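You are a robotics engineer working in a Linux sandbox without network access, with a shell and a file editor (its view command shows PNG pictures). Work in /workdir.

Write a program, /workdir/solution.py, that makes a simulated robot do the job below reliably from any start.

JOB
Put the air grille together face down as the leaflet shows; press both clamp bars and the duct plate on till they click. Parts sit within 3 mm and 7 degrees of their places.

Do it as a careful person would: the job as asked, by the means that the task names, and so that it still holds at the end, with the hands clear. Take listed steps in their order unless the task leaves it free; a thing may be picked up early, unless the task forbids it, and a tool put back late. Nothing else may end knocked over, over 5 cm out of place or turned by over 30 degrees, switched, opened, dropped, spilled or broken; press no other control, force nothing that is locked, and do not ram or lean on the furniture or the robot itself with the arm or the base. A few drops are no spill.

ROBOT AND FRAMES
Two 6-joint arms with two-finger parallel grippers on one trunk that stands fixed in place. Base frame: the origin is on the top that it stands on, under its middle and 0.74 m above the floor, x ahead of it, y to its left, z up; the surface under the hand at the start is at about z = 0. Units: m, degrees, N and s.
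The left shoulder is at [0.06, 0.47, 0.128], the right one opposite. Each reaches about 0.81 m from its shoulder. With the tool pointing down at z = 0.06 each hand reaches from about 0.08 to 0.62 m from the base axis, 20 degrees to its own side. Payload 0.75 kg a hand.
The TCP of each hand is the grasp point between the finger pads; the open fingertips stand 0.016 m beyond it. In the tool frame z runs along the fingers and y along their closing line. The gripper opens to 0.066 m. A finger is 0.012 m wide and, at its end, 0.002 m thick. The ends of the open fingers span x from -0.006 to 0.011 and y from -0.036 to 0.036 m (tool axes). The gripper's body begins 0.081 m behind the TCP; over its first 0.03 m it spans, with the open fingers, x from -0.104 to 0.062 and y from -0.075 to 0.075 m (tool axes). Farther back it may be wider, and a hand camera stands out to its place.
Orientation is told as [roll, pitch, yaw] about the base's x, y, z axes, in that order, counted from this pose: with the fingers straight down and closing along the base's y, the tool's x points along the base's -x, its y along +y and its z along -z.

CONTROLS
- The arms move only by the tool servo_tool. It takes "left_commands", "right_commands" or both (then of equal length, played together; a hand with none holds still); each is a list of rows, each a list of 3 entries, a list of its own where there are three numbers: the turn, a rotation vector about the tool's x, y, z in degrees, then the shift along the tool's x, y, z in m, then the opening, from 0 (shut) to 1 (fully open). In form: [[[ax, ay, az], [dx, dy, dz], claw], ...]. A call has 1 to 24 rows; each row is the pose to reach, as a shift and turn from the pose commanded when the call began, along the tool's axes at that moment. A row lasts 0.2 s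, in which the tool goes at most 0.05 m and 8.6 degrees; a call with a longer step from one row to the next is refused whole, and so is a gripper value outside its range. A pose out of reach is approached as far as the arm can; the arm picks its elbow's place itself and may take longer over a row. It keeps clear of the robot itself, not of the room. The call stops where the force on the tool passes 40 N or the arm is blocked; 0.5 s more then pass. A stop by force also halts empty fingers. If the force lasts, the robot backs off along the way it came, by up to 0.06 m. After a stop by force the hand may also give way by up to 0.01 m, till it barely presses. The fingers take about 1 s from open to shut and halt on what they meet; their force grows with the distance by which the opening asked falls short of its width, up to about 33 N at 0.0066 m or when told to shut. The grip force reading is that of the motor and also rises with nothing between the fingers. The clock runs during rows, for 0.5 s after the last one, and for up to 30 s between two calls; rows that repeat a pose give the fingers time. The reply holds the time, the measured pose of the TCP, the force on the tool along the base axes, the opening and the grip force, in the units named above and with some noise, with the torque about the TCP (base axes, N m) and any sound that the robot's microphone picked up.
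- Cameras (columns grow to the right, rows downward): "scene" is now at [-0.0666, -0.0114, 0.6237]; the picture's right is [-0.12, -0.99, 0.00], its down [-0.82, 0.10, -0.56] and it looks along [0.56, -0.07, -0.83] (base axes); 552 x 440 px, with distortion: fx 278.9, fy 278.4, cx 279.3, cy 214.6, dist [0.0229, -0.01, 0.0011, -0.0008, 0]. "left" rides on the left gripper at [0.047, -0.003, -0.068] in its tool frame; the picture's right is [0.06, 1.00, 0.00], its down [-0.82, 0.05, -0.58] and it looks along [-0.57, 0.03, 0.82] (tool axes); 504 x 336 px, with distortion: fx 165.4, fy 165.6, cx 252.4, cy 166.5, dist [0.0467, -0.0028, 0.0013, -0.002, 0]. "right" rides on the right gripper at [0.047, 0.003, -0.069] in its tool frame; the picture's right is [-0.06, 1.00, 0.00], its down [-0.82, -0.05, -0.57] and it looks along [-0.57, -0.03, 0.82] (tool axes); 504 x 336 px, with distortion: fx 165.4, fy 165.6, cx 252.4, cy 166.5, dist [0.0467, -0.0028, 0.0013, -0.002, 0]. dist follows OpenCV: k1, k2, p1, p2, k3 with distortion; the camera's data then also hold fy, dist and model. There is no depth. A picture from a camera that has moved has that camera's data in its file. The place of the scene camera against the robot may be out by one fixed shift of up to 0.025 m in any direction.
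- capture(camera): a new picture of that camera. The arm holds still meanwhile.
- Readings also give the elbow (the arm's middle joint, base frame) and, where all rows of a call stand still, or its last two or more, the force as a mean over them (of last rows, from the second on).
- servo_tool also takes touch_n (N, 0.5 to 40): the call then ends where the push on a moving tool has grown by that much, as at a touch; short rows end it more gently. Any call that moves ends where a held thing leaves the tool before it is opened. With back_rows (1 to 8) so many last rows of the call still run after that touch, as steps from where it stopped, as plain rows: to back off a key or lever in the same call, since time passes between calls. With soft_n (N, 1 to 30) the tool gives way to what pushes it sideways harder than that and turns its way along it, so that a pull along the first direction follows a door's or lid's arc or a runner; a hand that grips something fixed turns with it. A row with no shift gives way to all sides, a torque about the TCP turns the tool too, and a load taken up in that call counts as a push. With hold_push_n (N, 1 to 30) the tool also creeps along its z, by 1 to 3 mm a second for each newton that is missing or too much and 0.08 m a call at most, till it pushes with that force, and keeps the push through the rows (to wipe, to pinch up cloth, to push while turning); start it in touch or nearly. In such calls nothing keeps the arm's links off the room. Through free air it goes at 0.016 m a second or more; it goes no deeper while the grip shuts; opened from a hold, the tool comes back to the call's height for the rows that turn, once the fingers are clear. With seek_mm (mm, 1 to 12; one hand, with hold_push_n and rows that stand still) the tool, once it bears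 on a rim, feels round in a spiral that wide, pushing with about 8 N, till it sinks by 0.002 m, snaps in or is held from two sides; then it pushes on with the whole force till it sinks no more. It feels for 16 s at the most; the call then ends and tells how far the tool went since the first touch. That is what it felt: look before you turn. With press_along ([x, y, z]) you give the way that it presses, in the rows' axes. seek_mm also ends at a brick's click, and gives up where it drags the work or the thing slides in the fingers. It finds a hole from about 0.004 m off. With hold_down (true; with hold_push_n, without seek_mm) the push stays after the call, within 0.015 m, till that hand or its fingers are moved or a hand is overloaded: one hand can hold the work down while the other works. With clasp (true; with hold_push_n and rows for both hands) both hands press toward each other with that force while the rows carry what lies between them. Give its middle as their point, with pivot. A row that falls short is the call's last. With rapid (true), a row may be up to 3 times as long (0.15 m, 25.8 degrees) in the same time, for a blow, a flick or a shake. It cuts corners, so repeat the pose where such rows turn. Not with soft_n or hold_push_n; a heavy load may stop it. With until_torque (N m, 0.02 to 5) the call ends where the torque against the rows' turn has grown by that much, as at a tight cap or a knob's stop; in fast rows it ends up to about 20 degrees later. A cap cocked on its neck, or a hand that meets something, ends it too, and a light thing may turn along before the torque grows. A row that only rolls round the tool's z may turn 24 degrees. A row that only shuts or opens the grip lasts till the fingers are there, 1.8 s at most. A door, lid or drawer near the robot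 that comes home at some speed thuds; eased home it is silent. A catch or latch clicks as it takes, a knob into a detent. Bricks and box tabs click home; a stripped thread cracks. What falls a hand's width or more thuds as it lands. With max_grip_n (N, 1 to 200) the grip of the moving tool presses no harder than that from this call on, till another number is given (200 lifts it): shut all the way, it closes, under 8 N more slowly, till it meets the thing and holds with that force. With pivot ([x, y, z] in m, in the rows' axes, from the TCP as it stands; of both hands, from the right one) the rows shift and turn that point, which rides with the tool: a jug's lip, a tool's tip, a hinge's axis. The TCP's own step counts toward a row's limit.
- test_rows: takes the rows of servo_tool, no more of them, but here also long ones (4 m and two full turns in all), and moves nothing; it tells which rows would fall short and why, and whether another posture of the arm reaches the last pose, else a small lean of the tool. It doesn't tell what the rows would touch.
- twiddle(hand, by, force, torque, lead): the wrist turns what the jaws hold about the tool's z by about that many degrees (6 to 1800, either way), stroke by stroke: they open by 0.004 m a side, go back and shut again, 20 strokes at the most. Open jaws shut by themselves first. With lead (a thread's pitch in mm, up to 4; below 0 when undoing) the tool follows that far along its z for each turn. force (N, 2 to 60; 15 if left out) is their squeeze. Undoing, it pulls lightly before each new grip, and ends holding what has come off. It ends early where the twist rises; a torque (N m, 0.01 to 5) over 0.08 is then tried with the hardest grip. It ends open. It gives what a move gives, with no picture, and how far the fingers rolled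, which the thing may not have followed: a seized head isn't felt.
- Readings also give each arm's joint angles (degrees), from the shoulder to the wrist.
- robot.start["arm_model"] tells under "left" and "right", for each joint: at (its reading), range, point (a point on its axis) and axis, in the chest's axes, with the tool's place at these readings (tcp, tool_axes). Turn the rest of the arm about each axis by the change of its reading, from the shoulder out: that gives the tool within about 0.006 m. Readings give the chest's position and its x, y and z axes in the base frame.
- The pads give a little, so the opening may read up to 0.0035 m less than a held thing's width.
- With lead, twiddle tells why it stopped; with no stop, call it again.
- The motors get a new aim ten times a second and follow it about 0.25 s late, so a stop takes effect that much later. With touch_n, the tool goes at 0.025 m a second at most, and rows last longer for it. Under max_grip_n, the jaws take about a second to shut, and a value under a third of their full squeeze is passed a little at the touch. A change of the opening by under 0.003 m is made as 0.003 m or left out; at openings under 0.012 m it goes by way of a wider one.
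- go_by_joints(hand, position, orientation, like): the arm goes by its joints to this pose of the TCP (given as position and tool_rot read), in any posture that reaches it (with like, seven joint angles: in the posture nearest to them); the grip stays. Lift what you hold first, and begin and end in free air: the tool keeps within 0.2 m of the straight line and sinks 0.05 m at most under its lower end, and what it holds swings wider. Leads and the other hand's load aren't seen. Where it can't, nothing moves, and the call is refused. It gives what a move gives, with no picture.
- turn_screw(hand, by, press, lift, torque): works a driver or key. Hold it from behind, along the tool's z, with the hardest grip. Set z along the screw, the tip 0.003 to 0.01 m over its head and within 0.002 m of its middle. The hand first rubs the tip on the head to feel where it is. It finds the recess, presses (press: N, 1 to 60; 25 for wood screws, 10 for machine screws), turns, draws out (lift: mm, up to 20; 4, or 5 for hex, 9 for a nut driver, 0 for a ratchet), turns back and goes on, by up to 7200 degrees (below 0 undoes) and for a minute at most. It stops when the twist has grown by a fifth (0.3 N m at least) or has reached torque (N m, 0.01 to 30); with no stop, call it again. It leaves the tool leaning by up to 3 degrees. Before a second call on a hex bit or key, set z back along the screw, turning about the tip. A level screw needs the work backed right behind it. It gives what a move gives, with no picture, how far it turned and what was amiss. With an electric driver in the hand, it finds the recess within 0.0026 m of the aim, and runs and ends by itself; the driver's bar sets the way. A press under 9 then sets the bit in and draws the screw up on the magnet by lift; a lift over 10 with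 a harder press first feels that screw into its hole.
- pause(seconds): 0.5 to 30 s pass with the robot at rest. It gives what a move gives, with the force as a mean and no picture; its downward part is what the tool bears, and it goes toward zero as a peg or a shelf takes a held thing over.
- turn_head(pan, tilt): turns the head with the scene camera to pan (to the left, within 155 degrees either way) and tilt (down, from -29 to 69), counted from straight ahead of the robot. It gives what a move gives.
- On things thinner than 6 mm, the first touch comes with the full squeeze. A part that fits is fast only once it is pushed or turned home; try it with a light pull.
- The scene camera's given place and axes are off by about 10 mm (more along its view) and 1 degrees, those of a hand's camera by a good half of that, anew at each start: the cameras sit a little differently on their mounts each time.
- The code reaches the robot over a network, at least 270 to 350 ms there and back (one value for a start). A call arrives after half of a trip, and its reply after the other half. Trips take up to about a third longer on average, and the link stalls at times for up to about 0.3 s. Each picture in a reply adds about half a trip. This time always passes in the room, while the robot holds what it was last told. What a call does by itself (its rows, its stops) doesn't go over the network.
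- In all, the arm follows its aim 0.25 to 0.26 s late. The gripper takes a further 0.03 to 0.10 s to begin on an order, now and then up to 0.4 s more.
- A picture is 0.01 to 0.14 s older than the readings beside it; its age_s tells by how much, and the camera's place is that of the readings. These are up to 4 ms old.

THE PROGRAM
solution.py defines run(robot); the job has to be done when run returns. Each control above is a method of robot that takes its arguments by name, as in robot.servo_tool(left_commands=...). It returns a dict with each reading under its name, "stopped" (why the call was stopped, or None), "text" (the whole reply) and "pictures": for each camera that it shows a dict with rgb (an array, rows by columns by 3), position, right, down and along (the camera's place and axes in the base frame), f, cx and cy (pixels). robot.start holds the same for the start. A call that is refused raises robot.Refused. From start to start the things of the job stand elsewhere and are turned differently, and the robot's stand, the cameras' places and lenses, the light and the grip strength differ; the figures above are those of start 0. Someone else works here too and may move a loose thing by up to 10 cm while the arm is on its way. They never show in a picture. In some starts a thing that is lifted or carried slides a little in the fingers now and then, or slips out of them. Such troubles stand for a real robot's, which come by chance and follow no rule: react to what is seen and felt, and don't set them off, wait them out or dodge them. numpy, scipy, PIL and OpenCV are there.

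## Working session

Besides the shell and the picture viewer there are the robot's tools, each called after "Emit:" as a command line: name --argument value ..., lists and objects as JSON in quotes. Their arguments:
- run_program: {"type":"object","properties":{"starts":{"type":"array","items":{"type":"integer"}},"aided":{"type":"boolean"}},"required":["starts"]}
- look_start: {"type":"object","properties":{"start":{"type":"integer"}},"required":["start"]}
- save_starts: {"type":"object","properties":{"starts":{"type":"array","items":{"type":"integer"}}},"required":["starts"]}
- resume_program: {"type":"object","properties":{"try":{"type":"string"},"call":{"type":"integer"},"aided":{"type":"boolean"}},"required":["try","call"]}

Start 0 reads:
time: 0.0
left_position: [0.4008, 0.3174, 0.2197]
left_tool_rot: [0.4, 1.1, -0.2]
left_wrist_force: [-0.4, -0.2, 0.4]
left_torque: [0.0, -0.03, -0.01]
left_grip_width: 0.0661
left_finger_force: 0.0
left_joint angles: [24.1, 3.4, 0.0, 87.4, 0.1, 90.3, 23.8]
left_elbow: [0.1312, 0.4379, 0.424]
right_position: [0.3456, -0.0635, 0.2171]
right_tool_rot: [-1.1, 0.8, 0.5]
right_wrist_force: [-1.0, -1.1, -0.3]
right_torque: [0.0, 0.0, -0.01]
right_grip_width: 0.0661
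right_finger_force: 0.1
right_joint angles: [54.9, 31.9, 0.0, 45.5, 0.1, 104.0, 54.3]
right_elbow: [0.18, -0.299, 0.351]
chest position: [0.0, 0.0, 0.1279]
chest axes: [[1.0, -0.0004, 0.0], [0.0004, 1.0, 0.0], [0.0, 0.0, 1.0]]
head pan, tilt: [-7.0, 55.6]
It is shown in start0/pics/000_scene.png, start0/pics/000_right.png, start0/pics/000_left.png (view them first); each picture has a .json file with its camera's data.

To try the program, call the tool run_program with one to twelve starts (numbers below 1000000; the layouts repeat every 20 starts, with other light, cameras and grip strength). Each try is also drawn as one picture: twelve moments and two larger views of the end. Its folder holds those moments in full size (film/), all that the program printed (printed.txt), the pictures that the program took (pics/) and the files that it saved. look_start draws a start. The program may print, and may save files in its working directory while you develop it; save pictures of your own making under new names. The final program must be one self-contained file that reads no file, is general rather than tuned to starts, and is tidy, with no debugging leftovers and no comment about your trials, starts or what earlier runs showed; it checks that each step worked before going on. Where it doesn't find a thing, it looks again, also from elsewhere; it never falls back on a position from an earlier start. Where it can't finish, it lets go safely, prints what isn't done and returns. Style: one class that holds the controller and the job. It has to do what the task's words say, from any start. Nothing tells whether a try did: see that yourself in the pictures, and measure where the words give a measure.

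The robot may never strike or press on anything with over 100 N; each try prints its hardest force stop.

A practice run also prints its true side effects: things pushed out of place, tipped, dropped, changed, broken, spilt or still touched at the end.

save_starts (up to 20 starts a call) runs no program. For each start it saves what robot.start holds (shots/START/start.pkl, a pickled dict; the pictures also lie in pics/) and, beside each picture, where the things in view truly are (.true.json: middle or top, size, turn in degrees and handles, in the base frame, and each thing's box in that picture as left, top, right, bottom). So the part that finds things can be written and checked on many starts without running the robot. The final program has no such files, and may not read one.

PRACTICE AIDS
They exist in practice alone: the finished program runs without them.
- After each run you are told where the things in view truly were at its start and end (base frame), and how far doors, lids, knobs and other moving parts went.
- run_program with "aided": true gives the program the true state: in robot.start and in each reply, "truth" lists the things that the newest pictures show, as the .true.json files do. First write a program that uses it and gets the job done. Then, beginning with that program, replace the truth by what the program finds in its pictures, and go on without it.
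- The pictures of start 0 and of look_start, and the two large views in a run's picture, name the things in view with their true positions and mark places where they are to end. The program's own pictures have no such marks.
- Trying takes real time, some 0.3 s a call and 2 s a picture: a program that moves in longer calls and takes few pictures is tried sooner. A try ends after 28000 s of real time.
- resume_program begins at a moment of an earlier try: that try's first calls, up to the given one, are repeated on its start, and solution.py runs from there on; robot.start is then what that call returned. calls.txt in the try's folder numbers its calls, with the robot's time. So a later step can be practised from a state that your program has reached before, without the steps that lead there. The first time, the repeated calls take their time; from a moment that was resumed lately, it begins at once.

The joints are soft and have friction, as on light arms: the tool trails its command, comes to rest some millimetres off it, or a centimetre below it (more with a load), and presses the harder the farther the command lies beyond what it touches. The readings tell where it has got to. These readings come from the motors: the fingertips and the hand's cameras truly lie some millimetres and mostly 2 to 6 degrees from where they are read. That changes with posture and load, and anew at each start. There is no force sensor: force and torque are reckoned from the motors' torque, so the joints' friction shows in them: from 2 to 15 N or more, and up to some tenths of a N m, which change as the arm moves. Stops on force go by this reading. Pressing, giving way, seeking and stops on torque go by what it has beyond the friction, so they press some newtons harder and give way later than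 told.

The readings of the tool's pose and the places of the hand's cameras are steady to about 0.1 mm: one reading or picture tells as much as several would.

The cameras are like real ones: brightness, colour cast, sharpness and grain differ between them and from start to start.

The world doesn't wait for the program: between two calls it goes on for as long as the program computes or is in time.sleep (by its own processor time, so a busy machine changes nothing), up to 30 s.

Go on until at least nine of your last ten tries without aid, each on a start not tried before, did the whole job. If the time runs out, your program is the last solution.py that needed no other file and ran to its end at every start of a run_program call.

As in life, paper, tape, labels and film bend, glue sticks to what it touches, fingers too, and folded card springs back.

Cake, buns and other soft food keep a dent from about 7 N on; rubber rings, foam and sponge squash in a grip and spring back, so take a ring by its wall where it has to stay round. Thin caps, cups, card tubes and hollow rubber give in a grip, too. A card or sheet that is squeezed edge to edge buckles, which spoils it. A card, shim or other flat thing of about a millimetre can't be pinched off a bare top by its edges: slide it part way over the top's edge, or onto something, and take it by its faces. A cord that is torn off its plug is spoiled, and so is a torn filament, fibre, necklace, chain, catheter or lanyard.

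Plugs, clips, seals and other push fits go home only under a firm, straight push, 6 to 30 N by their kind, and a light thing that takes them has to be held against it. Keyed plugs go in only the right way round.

```bash
cd /workdir; ls -laR . | head -50; for f in start0/pics/*.json; do echo $f; cat $f; echo; done; nproc; free -g; python3 -c "import cv2, scipy, numpy; print(cv2.__version__, scipy.__version__, numpy.__version__)"; pip list 2>/dev/null
```

```text
.:
total 16
drwxr-xr-x  4 agent agent 4096 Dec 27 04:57 .
drwxr-xr-x 22 root  root  4096 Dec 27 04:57 ..
drwxr-xr-x  2 agent agent 4096 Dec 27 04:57 pics
drwxr-xr-x  3 agent agent 4096 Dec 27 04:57 start0

./pics:
total 8
drwxr-xr-x 2 agent agent 4096 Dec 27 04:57 .
drwxr-xr-x 4 agent agent 4096 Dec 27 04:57 ..

./start0:
total 12
drwxr-xr-x 3 agent agent 4096 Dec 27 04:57 .
drwxr-xr-x 4 agent agent 4096 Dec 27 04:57 ..
drwxr-xr-x 2 agent agent 4096 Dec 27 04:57 pics

./start0/pics:
total 888
drwxr-xr-x 2 agent agent   4096 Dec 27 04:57 .
drwxr-xr-x 3 agent agent   4096 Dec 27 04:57 ..
-rw-r--r-- 1 agent agent    276 Jan  1  1970 000_left.json
-rw-r--r-- 1 agent agent 241543 Jan  1  1970 000_left.png
-rw-r--r-- 1 agent agent    277 Jan  1  1970 000_right.json
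-rw-r--r-- 1 agent agent 237586 Jan  1  1970 000_right.png
-rw-r--r-- 1 agent agent    276 Jan  1  1970 000_scene.json
-rw-r--r-- 1 agent agent 404489 Jan  1  1970 000_scene.png
start0/pics/000_left.json
{"position": [0.3553, 0.3147, 0.2893], "right": [-0.0552, 0.9984, 0.0093], "down": [0.8281, 0.0406, 0.5591], "along": [0.5579, 0.0386, -0.8291], "f": 165.4, "cx": 252.4, "cy": 166.5, "fy": 165.6, "dist": [0.0467, -0.0028, 0.0013, -0.002, 0], "model": "radial", "age_s": 0.025}
start0/pics/000_right.json
{"position": [0.2985, -0.0606, 0.2867], "right": [0.0509, 0.9985, -0.02], "down": [0.8258, -0.0307, 0.5631], "along": [0.5616, -0.0451, -0.8262], "f": 165.4, "cx": 252.4, "cy": 166.5, "fy": 165.6, "dist": [0.0467, -0.0028, 0.0013, -0.002, 0], "model": "radial", "age_s": 0.017}
start0/pics/000_scene.json
{"position": [-0.0666, -0.0114, 0.6237], "right": [-0.1222, -0.9925, 0.0], "down": [-0.819, 0.1008, -0.5649], "along": [0.5607, -0.069, -0.8251], "f": 278.9, "cx": 279.3, "cy": 214.6, "fy": 278.4, "dist": [0.0229, -0.01, 0.0011, -0.0008, 0], "model": "radial", "age_s": 0.046}
2
               total        used        free      shared  buff/cache   available
Mem:               3           0           3           0           0           3
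Swap:              0           0           0
4.12.0 1.16.1 2.3.5
```

View /workdir/start0/pics/000_scene.png

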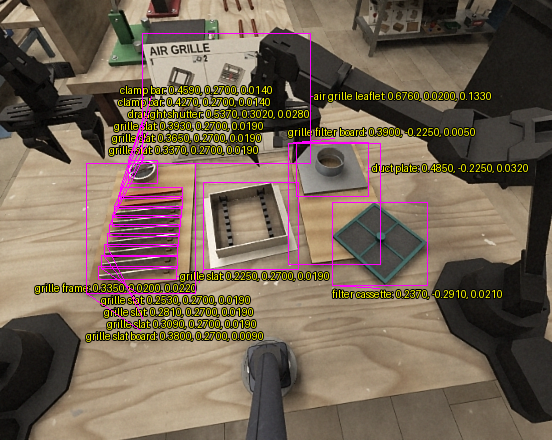

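View /workdir/start0/pics/000_right.png

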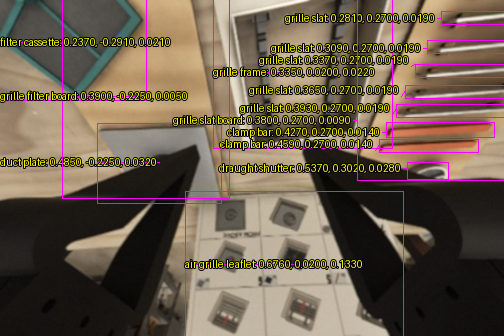

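View /workdir/start0/pics/000_left.png

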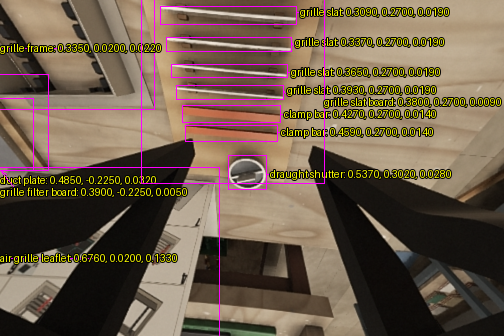

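Emit:
save_starts --starts '[0,1,2,3,4,5,6,7,8,9,10,11,12,13,14,15,16,17,18,19]'

```text
shots/0: start.pkl, pics/000_scene.true.json, pics/000_right.true.json, pics/000_left.true.json
shots/1: start.pkl, pics/000_scene.true.json, pics/000_right.true.json, pics/000_left.true.json
shots/2: start.pkl, pics/000_scene.true.json, pics/000_right.true.json, pics/000_left.true.json
shots/3: start.pkl, pics/000_scene.true.json, pics/000_right.true.json, pics/000_left.true.json
shots/4: start.pkl, pics/000_scene.true.json, pics/000_right.true.json, pics/000_left.true.json
shots/5: start.pkl, pics/000_scene.true.json, pics/000_right.true.json, pics/000_left.true.json
shots/6: start.pkl, pics/000_scene.true.json, pics/000_right.true.json, pics/000_left.true.json
shots/7: start.pkl, pics/000_scene.true.json, pics/000_right.true.json, pics/000_left.true.json
shots/8: start.pkl, pics/000_scene.true.json, pics/000_right.true.json, pics/000_left.true.json
shots/9: start.pkl, pics/000_scene.true.json, pics/000_right.true.json, pics/000_left.true.json
shots/10: start.pkl, pics/000_scene.true.json, pics/000_right.true.json, pics/000_left.true.json
shots/11: start.pkl, pics/000_scene.true.json, pics/000_right.true.json, pics/000_left.true.json
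shots/12: start.pkl, pics/000_scene.true.json, pics/000_right.true.json, pics/000_left.true.json
shots/13: start.pkl, pics/000_scene.true.json, pics/000_right.true.json, pics/000_left.true.json
shots/14: start.pkl, pics/000_scene.true.json, pics/000_right.true.json, pics/000_left.true.json
shots/15: start.pkl, pics/000_scene.true.json, pics/000_right.true.json, pics/000_left.true.json
shots/16: start.pkl, pics/000_scene.true.json, pics/000_right.true.json, pics/000_left.true.json
shots/17: start.pkl, pics/000_scene.true.json, pics/000_right.true.json, pics/000_left.true.json
shots/18: start.pkl, pics/000_scene.true.json, pics/000_right.true.json, pics/000_left.true.json
shots/19: start.pkl, pics/000_scene.true.json, pics/000_right.true.json, pics/000_left.true.json
```

```bash
cd /workdir; ls -la shots/0 shots/0/pics; cat shots/0/pics/000_scene.true.json; echo; python3 -c "
import pickle
d=pickle.load(open('shots/0/start.pkl','rb'))
for k,v in d.items():
    if k=='pictures':
        for c,p in v.items(): print(c,{a:(b if a!='rgb' else b.shape) for a,b in p.items()})
    else: print(k,':',v)
"
```

```text
shots/0:
total 1724
drwxr-xr-x  3 agent agent    4096 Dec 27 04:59 .
drwxr-xr-x 22 agent agent    4096 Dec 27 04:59 ..
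drwxr-xr-x  2 agent agent    4096 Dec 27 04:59 pics
-rw-r--r--  1 agent agent 1749734 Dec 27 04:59 start.pkl

shots/0/pics:
total 856
drwxr-xr-x 2 agent agent   4096 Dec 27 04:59 .
drwxr-xr-x 3 agent agent   4096 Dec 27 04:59 ..
-rw-r--r-- 1 agent agent    276 Jan  1  1970 000_left.json
-rw-r--r-- 1 agent agent 228123 Jan  1  1970 000_left.png
-rw-r--r-- 1 agent agent   2651 Jan  1  1970 000_left.true.json
-rw-r--r-- 1 agent agent    277 Jan  1  1970 000_right.json
-rw-r--r-- 1 agent agent 215851 Jan  1  1970 000_right.png
-rw-r--r-- 1 agent agent   2712 Jan  1  1970 000_right.true.json
-rw-r--r-- 1 agent agent    276 Jan  1  1970 000_scene.json
-rw-r--r-- 1 agent agent 395533 Jan  1  1970 000_scene.png
-rw-r--r-- 1 agent agent   2778 Jan  1  1970 000_scene.true.json
{"time_s": 0.0, "things": [{"name": "grille frame", "centre": [0.335, 0.02, 0.022], "size": [0.21, 0.21, 0.044], "yaw": -84.0, "tilt": 0, "foot_top_z": [0.0, 0.044], "box": [203, 182, 298, 269]}, {"name": "grille slat", "centre": [0.225, 0.27, 0.019], "size": [0.158, 0.003, 0.02], "yaw": -90.0, "tilt": 0, "foot_top_z": [0.009, 0.029], "box": [98, 266, 176, 279]}, {"name": "grille slat", "centre": [0.253, 0.27, 0.019], "size": [0.158, 0.003, 0.02], "yaw": -90.0, "tilt": 0, "foot_top_z": [0.009, 0.029], "box": [101, 255, 177, 268]}, {"name": "grille slat", "centre": [0.281, 0.27, 0.019], "size": [0.158, 0.003, 0.02], "yaw": -90.0, "tilt": 0, "foot_top_z": [0.009, 0.029], "box": [104, 244, 177, 256]}, {"name": "grille slat", "centre": [0.309, 0.27, 0.019], "size": [0.158, 0.003, 0.02], "yaw": -90.0, "tilt": 0, "foot_top_z": [0.009, 0.029], "box": [107, 233, 178, 246]}, {"name": "grille slat", "centre": [0.337, 0.27, 0.019], "size": [0.158, 0.003, 0.02], "yaw": -90.0, "tilt": 0, "foot_top_z": [0.009, 0.029], "box":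 [109, 224, 179, 236]}, {"name": "grille slat", "centre": [0.365, 0.27, 0.019], "size": [0.158, 0.003, 0.02], "yaw": -90.0, "tilt": 0, "foot_top_z": [0.009, 0.029], "box": [112, 215, 180, 226]}, {"name": "grille slat", "centre": [0.393, 0.27, 0.019], "size": [0.158, 0.003, 0.02], "yaw": -90.0, "tilt": 0, "foot_top_z": [0.009, 0.029], "box": [114, 206, 181, 217]}, {"name": "filter cassette", "centre": [0.237, -0.291, 0.021], "size": [0.158, 0.158, 0.024], "yaw": 123.0, "tilt": 0, "foot_top_z": [0.009, 0.033], "box": [332, 202, 427, 285]}, {"name": "draught shutter", "centre": [0.537, 0.302, 0.028], "size": [0.072, 0.072, 0.038], "yaw": -70.0, "tilt": 0, "foot_top_z": [0.009, 0.047], "box": [128, 160, 157, 183]}, {"name": "clamp bar", "centre": [0.427, 0.27, 0.014], "size": [0.012, 0.159, 0.01], "yaw": 0.0, "tilt": 0, "foot_top_z": [0.009, 0.019], "box": [118, 196, 182, 208]}, {"name": "clamp bar", "centre": [0.459, 0.27, 0.014], "size": [0.012, 0.159, 0.01], "yaw": 0.0, "tilt": 0, "foot_top_z": [0.009, 0.019], "box": [120, 187, 182, 198]}, {"name": "duct plate", "centre": [0.485, -0.225, 0.032], "size": [0.177, 0.177, 0.046], "yaw": -90.0, "tilt": 0, "foot_top_z": [0.009, 0.055], "box": [296, 142, 368, 196]}, {"name": "grille slat board", "centre": [0.38, 0.27, 0.009], "size": [0.22, 0.36, 0.017], "yaw": -90.0, "tilt": 0, "foot_top_z": [0.0, 0.017], "box": [86, 163, 195, 293]}, {"name": "grille filter board", "centre": [0.39, -0.225, 0.005], "size": [0.21, 0.38, 0.009], "yaw": -90.0, "tilt": 0, "foot_top_z": [0.0, 0.009], "box": [288, 143, 380, 264]}, {"name": "air grille leaflet", "centre": [0.676, 0.02, 0.133], "size": [0.42, 0.193, 0.265], "yaw": -90.0, "tilt": 0, "foot_top_z": [0.0, 0.265], "box": [142, 33, 310, 163]}]}
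stopped : None
text : time: 0.0
left_position: [0.4008, 0.3174, 0.2197]
left_tool_rot: [0.4, 1.1, -0.2]
left_wrist_force: [-0.4, -0.2, 0.4]
left_torque: [0.0, -0.03, -0.01]
left_grip_width: 0.0661
left_finger_force: 0.0
left_joint angles: [24.1, 3.4, 0.0, 87.4, 0.1, 90.3, 23.8]
left_elbow: [0.1312, 0.4379, 0.424]
right_position: [0.3456, -0.0635, 0.2171]
right_tool_rot: [-1.1, 0.8, 0.5]
right_wrist_force: [-1.0, -1.1, -0.3]
right_torque: [0.0, 0.0, -0.01]
right_grip_width: 0.0661
right_finger_force: 0.1
right_joint angles: [54.9, 31.9, 0.0, 45.5, 0.1, 104.0, 54.3]
right_elbow: [0.18, -0.299, 0.351]
chest position: [0.0, 0.0, 0.1279]
chest axes: [[1.0, -0.0004, 0.0], [0.0004, 1.0, 0.0], [0.0, 0.0, 1.0]]
head pan, tilt: [-7.0, 55.6]
time : 0.0
left_position : [0.4008, 0.3174, 0.2197]
left_tool_rot : [0.4, 1.1, -0.2]
left_wrist_force : [-0.4, -0.2, 0.4]
left_torque : [0.0, -0.03, -0.01]
left_grip_width : 0.0661
left_finger_force : 0.0
left_joint angles : [24.1, 3.4, 0.0, 87.4, 0.1, 90.3, 23.8]
left_elbow : [0.1312, 0.4379, 0.424]
right_position : [0.3456, -0.0635, 0.2171]
right_tool_rot : [-1.1, 0.8, 0.5]
right_wrist_force : [-1.0, -1.1, -0.3]
right_torque : [0.0, 0.0, -0.01]
right_grip_width : 0.0661
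right_finger_force : 0.1
right_joint angles : [54.9, 31.9, 0.0, 45.5, 0.1, 104.0, 54.3]
right_elbow : [0.18, -0.299, 0.351]
chest position : [0.0, 0.0, 0.1279]
chest axes : [[1.0, -0.0004, 0.0], [0.0004, 1.0, 0.0], [0.0, 0.0, 1.0]]
head pan, tilt : [-7.0, 55.6]
scene {'position': array([-0.0666, -0.0114,  0.6237]), 'right': array([-0.1222, -0.9925,  0.    ]), 'down': array([-0.819 ,  0.1008, -0.5649]), 'along': array([ 0.5607, -0.069 , -0.8251]), 'f': 278.9, 'cx': 279.3, 'cy': 214.6, 'fy': 278.4, 'dist': array([ 0.0229, -0.01  ,  0.0011, -0.0008,  0.    ]), 'model': 'radial', 'age_s': 0.046, 'rgb': (440, 552, 3)}
right {'position': array([ 0.2985, -0.0606,  0.2867]), 'right': array([ 0.0509,  0.9985, -0.02  ]), 'down': array([ 0.8258, -0.0307,  0.5631]), 'along': array([ 0.5616, -0.0451, -0.8262]), 'f': 165.4, 'cx': 252.4, 'cy': 166.5, 'fy': 165.6, 'dist': array([ 0.0467, -0.0028,  0.0013, -0.002 ,  0.    ]), 'model': 'radial', 'age_s': 0.017, 'rgb': (336, 504, 3)}
left {'position': array([0.3553, 0.3147, 0.2893]), 'right': array([-0.0552,  0.9984,  0.0093]), 'down': array([0.8281, 0.0406, 0.5591]), 'along': array([ 0.5579,  0.0386, -0.8291]), 'f': 165.4, 'cx': 252.4, 'cy': 166.5, 'fy': 165.6, 'dist': array([ 0.0467, -0.0028,  0.0013, -0.002 ,  0.    ]), 'model': 'radial', 'age_s': 0.025, 'rgb': (336, 504, 3)}
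arm_model : {'left': {'at': [24.07, 3.43, 0.0, 87.43, 0.05, 90.34, 23.85], 'range': [[-175.0, 175.0], [-104.0, 70.0], [0.0, 0.0], [2.0, 178.0], [-175.0, 175.0], [-105.0, 126.0], [-175.0, 175.0]], 'point': [[0.06, 0.47, -0.048], [0.06, 0.47, 0.0], [0.06, 0.47, 0.0], [0.1307, 0.4384, 0.2959], [0.3132, 0.3569, 0.2929], [0.4045, 0.3161, 0.2914], [0.4025, 0.3169, 0.1867]], 'axis': [[0.0, 0.0, -1.0], [0.4079, 0.913, 0.0], [0.0, 0.0, 0.0], [0.4079, 0.913, 0.0], [-0.9129, 0.4078, 0.0151], [0.4079, 0.913, -0.0009], [0.0195, -0.0077, 0.9998]], 'slides': [False, False, False, False, False, False, False], 'tcp': [0.4007, 0.3176, 0.0917], 'tool_axes': [[-0.9998, 0.0031, 0.0188], [0.0032, 1.0, 0.0077], [-0.0187, 0.0077, -0.9998]]}, 'right': {'at': [54.91, 31.87, 0.0, 45.54, 0.06, 104.01, 54.31], 'range': [[-175.0, 175.0], [-104.0, 70.0], [0.0, 0.0], [2.0, 178.0], [-175.0, 175.0], [-105.0, 126.0], [-175.0, 175.0]], 'point': [[0.06, -0.47, -0.048], [0.06, -0.47, 0.0], [0.06, -0.47, 0.0], [0.1801, -0.299, 0.2234], [0.2924, -0.1393, 0.2669], [0.3485, -0.0594, 0.2887], [0.3469, -0.0615, 0.184]], 'axis': [[0.0, 0.0, 1.0], [-0.8182, 0.5749, 0.0], [0.0, 0.0, 0.0], [-0.8182, 0.5749, 0.0], [0.5611, 0.7986, 0.2178], [-0.8184, 0.5747, 0.0011], [-0.0152, -0.0197, -0.9997]], 'slides': [False, False, False, False, False, False, False], 'tcp': [0.3455, -0.0634, 0.089], 'tool_axes': [[-0.9998, -0.0098, 0.0146], [-0.0101, 0.9998, -0.0196], [-0.0144, -0.0197, -0.9997]]}}
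```

```bash
cd /workdir; mkdir -p v; python3 -c "
from PIL import Image
W,H=552,440
for k in range(4):
    im=Image.new('RGB',(W*3,H*2))
    for i in range(6):
        s=k*6+i
        if s<20: im.paste(Image.open(f'shots/{s}/pics/000_scene.png'),((i%3)*W,(i//3)*H))
    im.save(f'v/scenes{k}.png')
"
```

```text
(no output)
```

View /workdir/v/scenes0.png

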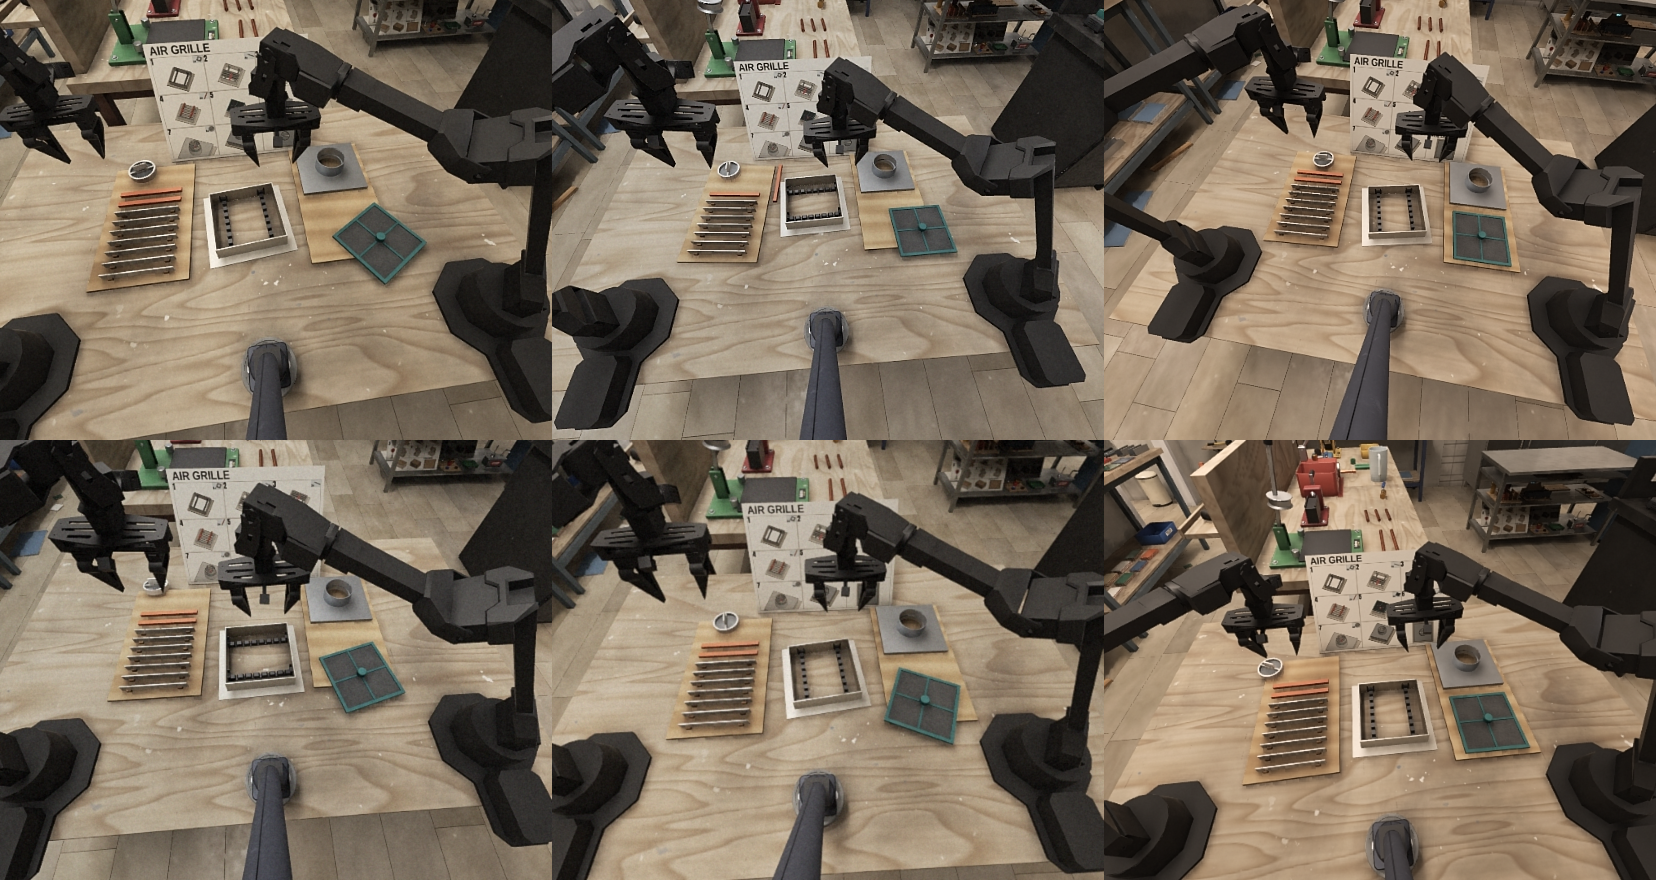

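```bash
cd /workdir; python3 -c "
import json,pickle
for s in range(20):
    d={}
    T=json.load(open(f'shots/{s}/pics/000_scene.true.json'))['things']
    st=pickle.load(open(f'shots/{s}/start.pkl','rb'))
    print('---',s,st['left_position'],st['right_position'],st['head pan, tilt'], st['pictures']['scene']['position'],st['pictures']['scene']['f'],st['pictures']['left']['f'])
    sl=[t for t in T if t['name']=='grille slat']
    print('  slats',len(sl),sl[0]['centre'],sl[-1]['centre'],sl[0]['size'],[t['yaw'] for t in sl])
    print('  ',' | '.join(f\"{t['name'].split()[-1] if 'board' not in t['name'] else t['name'][7:]} {t['centre']} {t['yaw']}\" for t in T if t['name']!='grille slat'))
print([ (t['name'],t['size']) for t in T])
"
```

```text
--- 0 [0.4008, 0.3174, 0.2197] [0.3456, -0.0635, 0.2171] [-7.0, 55.6] [-0.0666 -0.0114  0.6237] 278.9 165.4
  slats 7 [0.225, 0.27, 0.019] [0.393, 0.27, 0.019] [0.158, 0.003, 0.02] [-90.0, -90.0, -90.0, -90.0, -90.0, -90.0, -90.0]
   frame [0.335, 0.02, 0.022] -84.0 | cassette [0.237, -0.291, 0.021] 123.0 | shutter [0.537, 0.302, 0.028] -70.0 | bar [0.427, 0.27, 0.014] 0.0 | bar [0.459, 0.27, 0.014] 0.0 | plate [0.485, -0.225, 0.032] -90.0 | slat board [0.38, 0.27, 0.009] -90.0 | filter board [0.39, -0.225, 0.005] -90.0 | leaflet [0.676, 0.02, 0.133] -90.0
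--- 1 [0.2739, 0.2255, 0.3084] [0.3461, -0.0617, 0.2176] [-4.2, 57.7] [-0.0696 -0.0066  0.6204] 237.4 165.4
  slats 7 [0.219, 0.288, 0.019] [0.387, 0.273, 0.019] [0.158, 0.003, 0.02] [-95.0, -95.0, -95.0, -95.0, -95.0, -95.0, -95.0]
   frame [0.37, 0.02, 0.022] 2.0 | cassette [0.25, -0.293, 0.021] -179.0 | shutter [0.523, 0.301, 0.028] 2.0 | bar [0.42, 0.27, 0.014] -5.0 | bar [0.468, 0.136, 0.005] -95.0 | plate [0.485, -0.225, 0.032] -90.0 | filter board [0.39, -0.225, 0.005] -90.0 | slat board [0.374, 0.274, 0.009] -95.0 | leaflet [0.676, 0.02, 0.133] -90.0
--- 2 [0.3309, 0.2561, 0.263] [0.3473, -0.0497, 0.2163] [8.0, 59.1] [-0.0727  0.0122  0.6182] 227.0 165.4
  slats 7 [0.168, 0.27, 0.019] [0.336, 0.281, 0.019] [0.158, 0.003, 0.02] [-86.0, -86.0, -86.0, -86.0, -86.0, -86.0, -86.0]
   frame [0.29, 0.009, 0.022] -78.0 | cassette [0.247, -0.25, 0.021] -89.0 | shutter [0.459, 0.289, 0.028] -86.0 | bar [0.37, 0.283, 0.014] 4.0 | bar [0.402, 0.285, 0.014] 4.0 | plate [0.442, -0.247, 0.032] -89.0 | slat board [0.323, 0.28, 0.009] -86.0 | filter board [0.347, -0.249, 0.005] -89.0 | leaflet [0.628, 0.002, 0.133] -89.0
--- 3 [0.2885, 0.2058, 0.2897] [0.2869, -0.0173, 0.2175] [-3.7, 58.5] [-0.0709 -0.0057  0.6191] 265.9 165.4
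  slats 7 [0.225, 0.27, 0.019] [0.393, 0.27, 0.019] [0.158, 0.003, 0.02] [-90.0, -90.0, -90.0, -90.0, -90.0, -90.0, -90.0]
   frame [0.295, 0.017, 0.022] 2.0 | cassette [0.227, -0.236, 0.021] -75.0 | shutter [0.569, 0.324, 0.026] 94.0 | bar [0.427, 0.27, 0.014] 0.0 | bar [0.459, 0.27, 0.014] 0.0 | plate [0.487, -0.222, 0.032] -90.0 | slat board [0.38, 0.27, 0.009] -90.0 | filter board [0.392, -0.221, 0.005] -90.0 | leaflet [0.679, 0.023, 0.133] -90.0
--- 4 [0.2865, 0.2088, 0.3159] [0.3434, -0.0747, 0.216] [-3.2, 55.1] [-0.0652 -0.0053  0.6246] 277.0 165.4
  slats 7 [0.166, 0.238, 0.019] [0.334, 0.24, 0.019] [0.158, 0.003, 0.02] [-89.0, -89.0, -89.0, -89.0, -89.0, -89.0, -89.0]
   frame [0.292, -0.018, 0.022] -83.0 | cassette [0.198, -0.26, 0.021] -23.0 | shutter [0.481, 0.264, 0.028] -170.0 | bar [0.368, 0.241, 0.014] 1.0 | bar [0.4, 0.241, 0.014] 1.0 | plate [0.435, -0.275, 0.032] -90.0 | filter board [0.34, -0.275, 0.005] -90.0 | leaflet [0.626, -0.03, 0.133] -90.0 | slat board [0.321, 0.24, 0.009] -89.0
--- 5 [0.358, 0.2155, 0.2183] [0.3382, -0.0947, 0.2165] [-4.4, 49.4] [-0.0567 -0.0079  0.6344] 260.2 165.4
  slats 7 [0.171, 0.216, 0.019] [0.339, 0.22, 0.019] [0.158, 0.003, 0.02] [-89.0, -89.0, -89.0, -89.0, -89.0, -89.0, -89.0]
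   frame [0.285, -0.029, 0.022] -90.0 | cassette [0.24, -0.275, 0.021] -90.0 | shutter [0.469, 0.32, 0.028] 67.0 | bar [0.373, 0.221, 0.014] 1.0 | bar [0.405, 0.222, 0.014] 1.0 | plate [0.435, -0.275, 0.032] -90.0 | slat board [0.326, 0.22, 0.009] -89.0 | filter board [0.34, -0.275, 0.005] -90.0 | leaflet [0.626, -0.03, 0.133] -90.0
--- 6 [0.2964, 0.1946, 0.2599] [0.2829, -0.0495, 0.2594] [-2.3, 49.7] [-0.0569 -0.0042  0.6341] 221.1 165.4
  slats 7 [0.22, 0.218, 0.019] [0.388, 0.223, 0.019] [0.158, 0.003, 0.02] [-88.0, -88.0, -88.0, -88.0, -88.0, -88.0, -88.0]
   frame [0.38, -0.033, 0.022] -170.0 | cassette [0.227, -0.291, 0.021] 175.0 | shutter [0.56, 0.296, 0.027] 132.0 | bar [0.422, 0.224, 0.014] 2.0 | bar [0.454, 0.225, 0.014] 2.0 | plate [0.485, -0.275, 0.032] -90.0 | slat board [0.375, 0.223, 0.009] -88.0 | filter board [0.39, -0.275, 0.005] -90.0 | leaflet [0.676, -0.03, 0.133] -90.0
--- 7 [0.2976, 0.2952, 0.3441] [0.2874, -0.0133, 0.2167] [2.1, 48.0] [-0.0545  0.0039  0.637 ] 258.3 165.4
  slats 7 [0.225, 0.32, 0.019] [0.393, 0.32, 0.019] [0.158, 0.003, 0.02] [-90.0, -90.0, -90.0, -90.0, -90.0, -90.0, -90.0]
   frame [0.312, 0.051, 0.022] -100.0 | cassette [0.269, -0.188, 0.021] -100.0 | shutter [0.571, 0.345, 0.026] 129.0 | bar [0.427, 0.32, 0.014] 0.0 | bar [0.459, 0.32, 0.014] 0.0 | plate [0.494, -0.206, 0.032] -89.0 | filter board [0.399, -0.208, 0.005] -89.0 | slat board [0.38, 0.32, 0.009] -90.0 | leaflet [0.681, 0.042, 0.133] -89.0
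--- 8 [0.356, 0.2187, 0.2195] [0.2832, -0.0482, 0.268] [6.5, 61.6] [-0.0767  0.0095  0.6145] 241.2 165.4
  slats 7 [0.167, 0.275, 0.019] [0.334, 0.254, 0.019] [0.158, 0.003, 0.02] [-97.0, -97.0, -97.0, -97.0, -97.0, -97.0, -97.0]
   frame [0.288, -0.016, 0.022] 88.0 | cassette [0.19, -0.254, 0.021] -75.0 | shutter [0.504, 0.282, 0.028] 100.0 | bar [0.368, 0.249, 0.014] -7.0 | bar [0.427, 0.311, 0.014] -12.0 | plate [0.435, -0.275, 0.032] -90.0 | slat board [0.321, 0.255, 0.009] -97.0 | filter board [0.34, -0.275, 0.005] -90.0 | leaflet [0.626, -0.03, 0.133] -90.0
--- 9 [0.3322, 0.3574, 0.2574] [0.348, -0.0453, 0.2162] [-0.3, 63.2] [-7.900e-02 -5.000e-04  6.122e-01] 283.3 165.4
  slats 7 [0.113, 0.258, 0.019] [0.281, 0.272, 0.019] [0.158, 0.003, 0.02] [-85.0, -85.0, -85.0, -85.0, -85.0, -85.0, -85.0]
   frame [0.217, 0.023, 0.022] -91.0 | cassette [0.14, -0.187, 0.021] 171.0 | shutter [0.429, 0.351, 0.028] -89.0 | bar [0.315, 0.275, 0.014] 5.0 | bar [0.422, 0.2, 0.014] 161.0 | plate [0.356, -0.321, 0.032] -96.0 | leaflet [0.576, 0.02, 0.133] -90.0 | slat board [0.268, 0.271, 0.009] -85.0 | filter board [0.29, -0.225, 0.005] -90.0
--- 10 [0.332, 0.2541, 0.2187] [0.3458, -0.0624, 0.2163] [-12.0, 52.6] [-0.0633 -0.0205  0.6288] 254.4 165.4
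  slats 7 [0.175, 0.22, 0.019] [0.343, 0.22, 0.019] [0.158, 0.003, 0.02] [-90.0, -90.0, -90.0, -90.0, -90.0, -90.0, -90.0]
   frame [0.289, -0.035, 0.022] -94.0 | cassette [0.18, -0.299, 0.021] 139.0 | shutter [0.475, 0.28, 0.028] -14.0 | bar [0.375, 0.176, 0.014] 179.0 | bar [0.452, 0.121, 0.014] -14.0 | plate [0.434, -0.285, 0.032] -91.0 | slat board [0.33, 0.22, 0.009] -90.0 | leaflet [0.628, -0.043, 0.133] -91.0 | filter board [0.338, -0.284, 0.005] -91.0
--- 11 [0.3863, 0.3472, 0.2193] [0.3442, -0.069, 0.216] [1.3, 59.8] [-0.073   0.002   0.6172] 231.1 165.4
  slats 7 [0.22, 0.27, 0.019] [0.388, 0.269, 0.019] [0.158, 0.003, 0.02] [-90.0, -90.0, -90.0, -90.0, -90.0, -90.0, -90.0]
   frame [0.33, 0.011, 0.022] -92.0 | cassette [0.222, -0.303, 0.021] -97.0 | shutter [0.564, 0.34, 0.026] -174.0 | bar [0.422, 0.269, 0.014] 0.0 | bar [0.454, 0.269, 0.014] 0.0 | plate [0.487, -0.274, 0.032] -90.0 | slat board [0.375, 0.269, 0.009] -90.0 | filter board [0.392, -0.274, 0.005] -90.0 | leaflet [0.679, -0.03, 0.133] -90.0
--- 12 [0.3019, 0.1847, 0.2491] [0.3331, -0.1124, 0.2174] [-1.2, 55.2] [-0.0653 -0.002   0.6244] 228.8 165.4
  slats 7 [0.221, 0.246, 0.019] [0.389, 0.238, 0.019] [0.158, 0.003, 0.02] [-93.0, -93.0, -93.0, -93.0, -93.0, -93.0, -93.0]
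   frame [0.314, -0.014, 0.022] -84.0 | cassette [0.223, -0.299, 0.021] -108.0 | shutter [0.548, 0.252, 0.028] 160.0 | bar [0.423, 0.256, 0.014] -7.0 | bar [0.454, 0.235, 0.014] -3.0 | plate [0.446, -0.363, 0.032] -86.0 | slat board [0.376, 0.238, 0.009] -93.0 | filter board [0.39, -0.275, 0.005] -90.0 | leaflet [0.676, -0.03, 0.133] -90.0
--- 13 [0.3696, 0.3275, 0.266] [0.348, -0.0438, 0.2172] [-6.3, 60.7] [-0.0751 -0.0093  0.6157] 229.7 165.4
  slats 7 [0.225, 0.27, 0.019] [0.393, 0.27, 0.019] [0.158, 0.003, 0.02] [-90.0, -90.0, -90.0, -90.0, -90.0, -90.0, -90.0]
   frame [0.305, 0.013, 0.022] 84.0 | cassette [0.23, -0.31, 0.021] -150.0 | shutter [0.541, 0.338, 0.028] -169.0 | bar [0.427, 0.27, 0.014] 0.0 | bar [0.459, 0.27, 0.014] 0.0 | plate [0.48, -0.336, 0.032] 172.0 | slat board [0.38, 0.27, 0.009] -90.0 | filter board [0.386, -0.237, 0.005] -91.0 | leaflet [0.675, 0.004, 0.133] -91.0
--- 14 [0.3242, 0.265, 0.2931] [0.2846, -0.0383, 0.2459] [11.3, 49.9] [-0.0591  0.02    0.6335] 245.4 165.4
  slats 7 [0.225, 0.27, 0.019] [0.393, 0.27, 0.019] [0.158, 0.003, 0.02] [-90.0, -90.0, -90.0, -90.0, -90.0, -90.0, -90.0]
   frame [0.321, 0.007, 0.022] -176.0 | cassette [0.29, -0.225, 0.021] -90.0 | shutter [0.525, 0.361, 0.028] 21.0 | bar [0.427, 0.27, 0.014] 0.0 | bar [0.456, 0.257, 0.014] 0.0 | plate [0.485, -0.225, 0.032] -90.0 | slat board [0.38, 0.27, 0.009] -90.0 | filter board [0.39, -0.225, 0.005] -90.0 | leaflet [0.676, 0.02, 0.133] -90.0
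--- 15 [0.3932, 0.2932, 0.2183] [0.3501, -0.0276, 0.2153] [-14.2, 55.0] [-0.0678 -0.0232  0.6248] 217.1 165.4
  slats 7 [0.22, 0.27, 0.019] [0.388, 0.27, 0.019] [0.158, 0.003, 0.02] [-90.0, -90.0, -90.0, -90.0, -90.0, -90.0, -90.0]
   frame [0.34, 0.02, 0.022] -90.0 | cassette [0.224, -0.291, 0.021] -37.0 | shutter [0.568, 0.308, 0.026] -179.0 | bar [0.422, 0.27, 0.014] 0.0 | bar [0.454, 0.27, 0.014] 0.0 | plate [0.514, -0.322, 0.03] -5.0 | slat board [0.375, 0.27, 0.009] -90.0 | filter board [0.39, -0.225, 0.005] -90.0 | leaflet [0.676, 0.02, 0.133] -90.0
--- 16 [0.3381, 0.3002, 0.2538] [0.2858, -0.0247, 0.2562] [-10.5, 53.0] [-0.0634 -0.0178  0.6281] 218.9 165.4
  slats 7 [0.218, 0.277, 0.019] [0.386, 0.291, 0.019] [0.158, 0.003, 0.02] [-85.0, -85.0, -85.0, -85.0, -85.0, -85.0, -85.0]
   frame [0.327, 0.02, 0.022] -94.0 | cassette [0.221, -0.286, 0.021] 147.0 | shutter [0.539, 0.388, 0.027] 1.0 | bar [0.419, 0.293, 0.014] 5.0 | bar [0.451, 0.296, 0.014] 5.0 | plate [0.485, -0.225, 0.032] -90.0 | slat board [0.373, 0.29, 0.009] -85.0 | filter board [0.39, -0.225, 0.005] -90.0 | leaflet [0.676, 0.02, 0.133] -90.0
--- 17 [0.2948, 0.2981, 0.303] [0.3948, -0.4698, 0.2025] [9.3, 60.9] [-0.076   0.0138  0.6155] 282.0 165.4
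  slats 7 [0.218, 0.37, 0.019] [0.386, 0.376, 0.019] [0.158, 0.003, 0.02] [-88.0, -88.0, -88.0, -88.0, -88.0, -88.0, -88.0]
   frame [0.336, 0.116, 0.022] -82.0 | cassette [0.221, -0.214, 0.021] 90.0 | shutter [0.51, 0.38, 0.028] -88.0 | bar [0.42, 0.377, 0.014] 2.0 | bar [0.452, 0.378, 0.014] 2.0 | plate [0.485, -0.147, 0.032] -90.0 | slat board [0.373, 0.375, 0.009] -88.0 | filter board [0.39, -0.147, 0.005] -90.0
--- 18 [0.3595, 0.2125, 0.2179] [0.3432, -0.0768, 0.2166] [-0.2, 45.0] [-5.030e-02 -4.000e-04  6.426e-01] 228.3 165.4
  slats 7 [0.225, 0.22, 0.019] [0.393, 0.22, 0.019] [0.158, 0.003, 0.02] [-90.0, -90.0, -90.0, -90.0, -90.0, -90.0, -90.0]
   frame [0.329, -0.045, 0.022] -98.0 | cassette [0.292, -0.297, 0.021] -90.0 | shutter [0.524, 0.186, 0.028] -5.0 | bar [0.427, 0.22, 0.014] 0.0 | bar [0.459, 0.22, 0.014] 0.0 | plate [0.487, -0.297, 0.032] -90.0 | slat board [0.38, 0.22, 0.009] -90.0 | filter board [0.392, -0.297, 0.005] -90.0 | leaflet [0.677, -0.051, 0.133] -90.0
--- 19 [0.2769, 0.221, 0.312] [0.3505, -0.0336, 0.2165] [-3.2, 55.4] [-0.0657 -0.0052  0.6241] 273.8 165.4
  slats 7 [0.223, 0.3, 0.019] [0.391, 0.303, 0.019] [0.158, 0.003, 0.02] [-89.0, -89.0, -89.0, -89.0, -89.0, -89.0, -89.0]
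   frame [0.376, 0.025, 0.022] 174.0 | cassette [0.233, -0.239, 0.021] 114.0 | shutter [0.515, 0.305, 0.028] -89.0 | bar [0.425, 0.303, 0.014] 1.0 | bar [0.457, 0.304, 0.014] 1.0 | plate [0.49, -0.316, 0.032] -110.0 | filter board [0.39, -0.225, 0.005] -90.0 | slat board [0.378, 0.303, 0.009] -89.0 | leaflet [0.676, 0.02, 0.133] -90.0
[('grille frame', [0.21, 0.21, 0.044]), ('grille slat', [0.158, 0.003, 0.02]), ('grille slat', [0.158, 0.003, 0.02]), ('grille slat', [0.158, 0.003, 0.02]), ('grille slat', [0.158, 0.003, 0.02]), ('grille slat', [0.158, 0.003, 0.02]), ('grille slat', [0.158, 0.003, 0.02]), ('grille slat', [0.158, 0.003, 0.02]), ('filter cassette', [0.158, 0.158, 0.024]), ('draught shutter', [0.072, 0.072, 0.038]), ('clamp bar', [0.012, 0.159, 0.01]), ('clamp bar', [0.012, 0.159, 0.01]), ('duct plate', [0.177, 0.177, 0.046]), ('grille filter board', [0.21, 0.38, 0.009]), ('grille slat board', [0.22, 0.36, 0.017]), ('air grille leaflet', [0.42, 0.193, 0.265])]
```

View /workdir/v/scenes1.png

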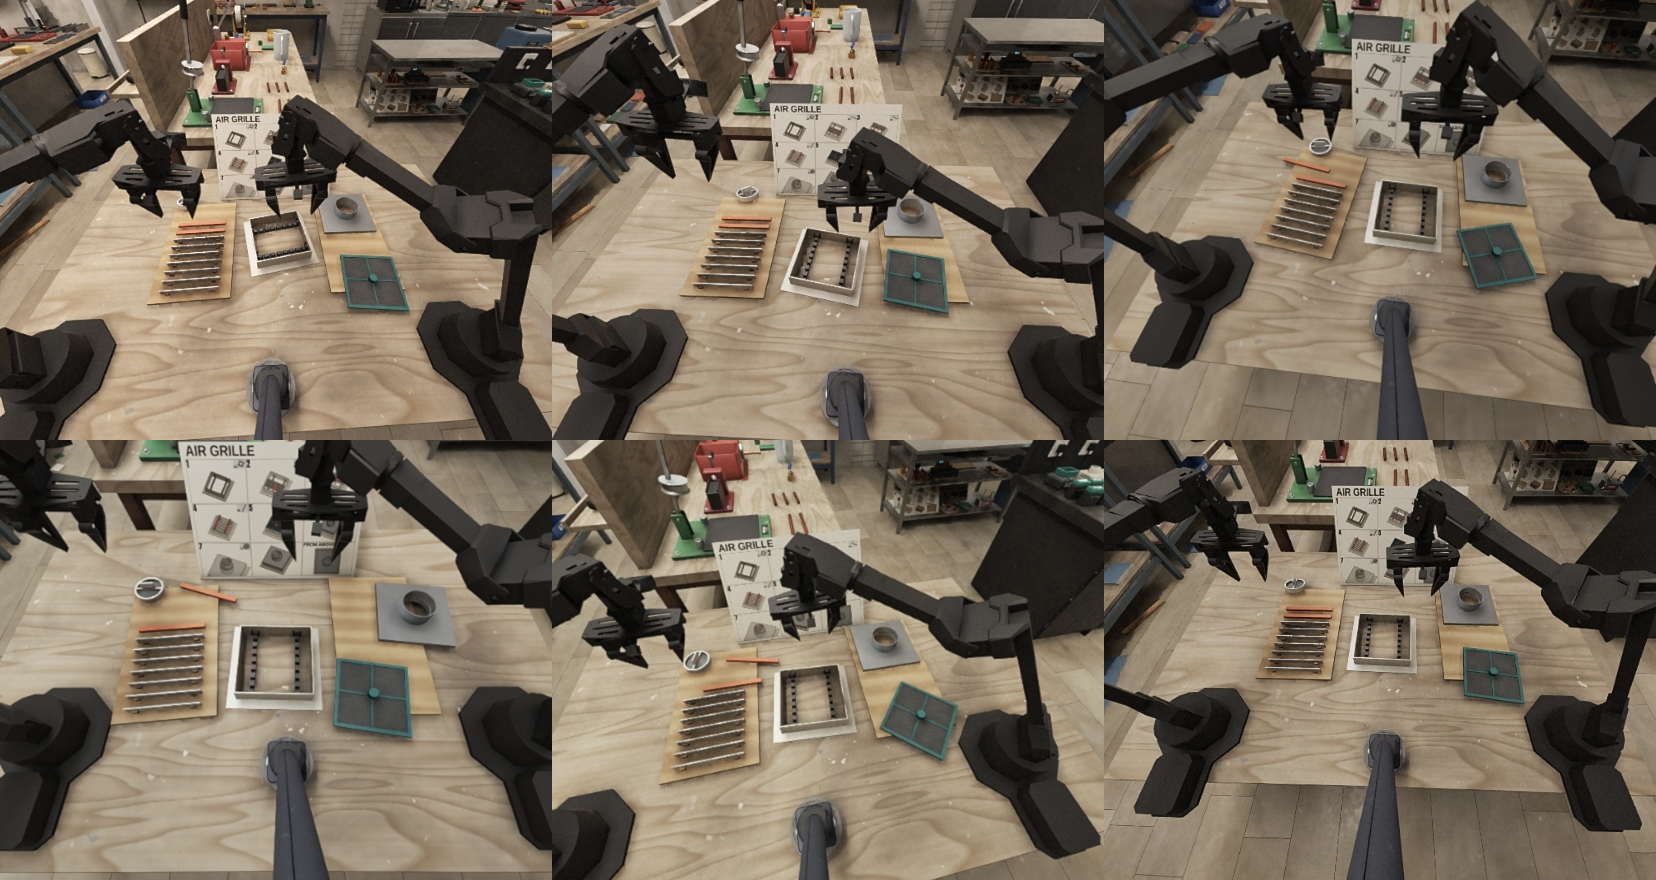

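View /workdir/v/scenes2.png

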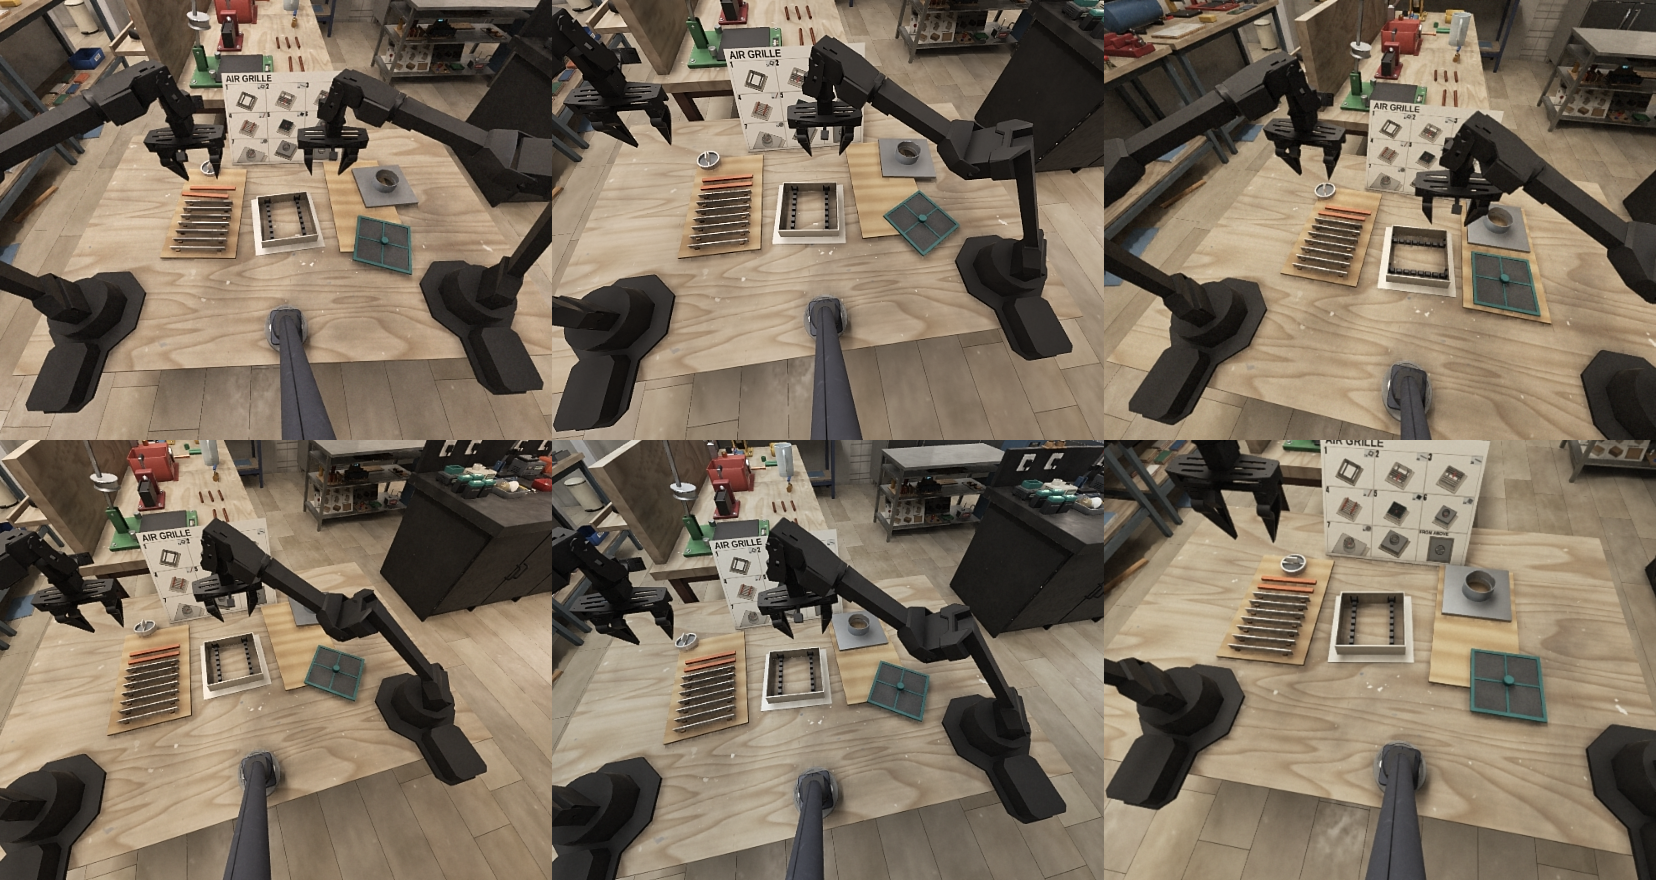

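Emit:
look_start --start 17

```text
time: 0.0
left_position: [0.2948, 0.2981, 0.303]
left_tool_rot: [0.7, 0.8, -0.1]
left_wrist_force: [0.3, -1.1, -0.2]
left_torque: [-0.04, -0.01, 0.02]
left_grip_width: 0.0659
left_finger_force: 0.1
left_joint angles: [36.3, -10.7, 0.0, 87.4, -0.1, 104.4, 36.1]
left_elbow: [0.062, 0.4679, 0.4342]
right_position: [0.3948, -0.4698, 0.2025]
right_tool_rot: [0.0, 1.0, -0.3]
right_wrist_force: [0.1, 0.6, 0.1]
right_torque: [-0.01, 0.01, 0.01]
right_grip_width: 0.0659
right_finger_force: 0.0
right_joint angles: [0.0, -3.7, 0.0, 99.3, 0.0, 85.5, 0.3]
right_elbow: [0.1, -0.47, 0.431]
chest position: [0.0002, 0.0001, 0.128]
chest axes: [[1.0, 0.0, 0.0], [0.0, 1.0, 0.0], [0.0, 0.0, 1.0]]
head pan, tilt: [9.3, 60.9]
pictures: runs/002_start17/pics/000_scene.png, runs/002_start17/pics/000_right.png, runs/002_start17/pics/000_left.png
```

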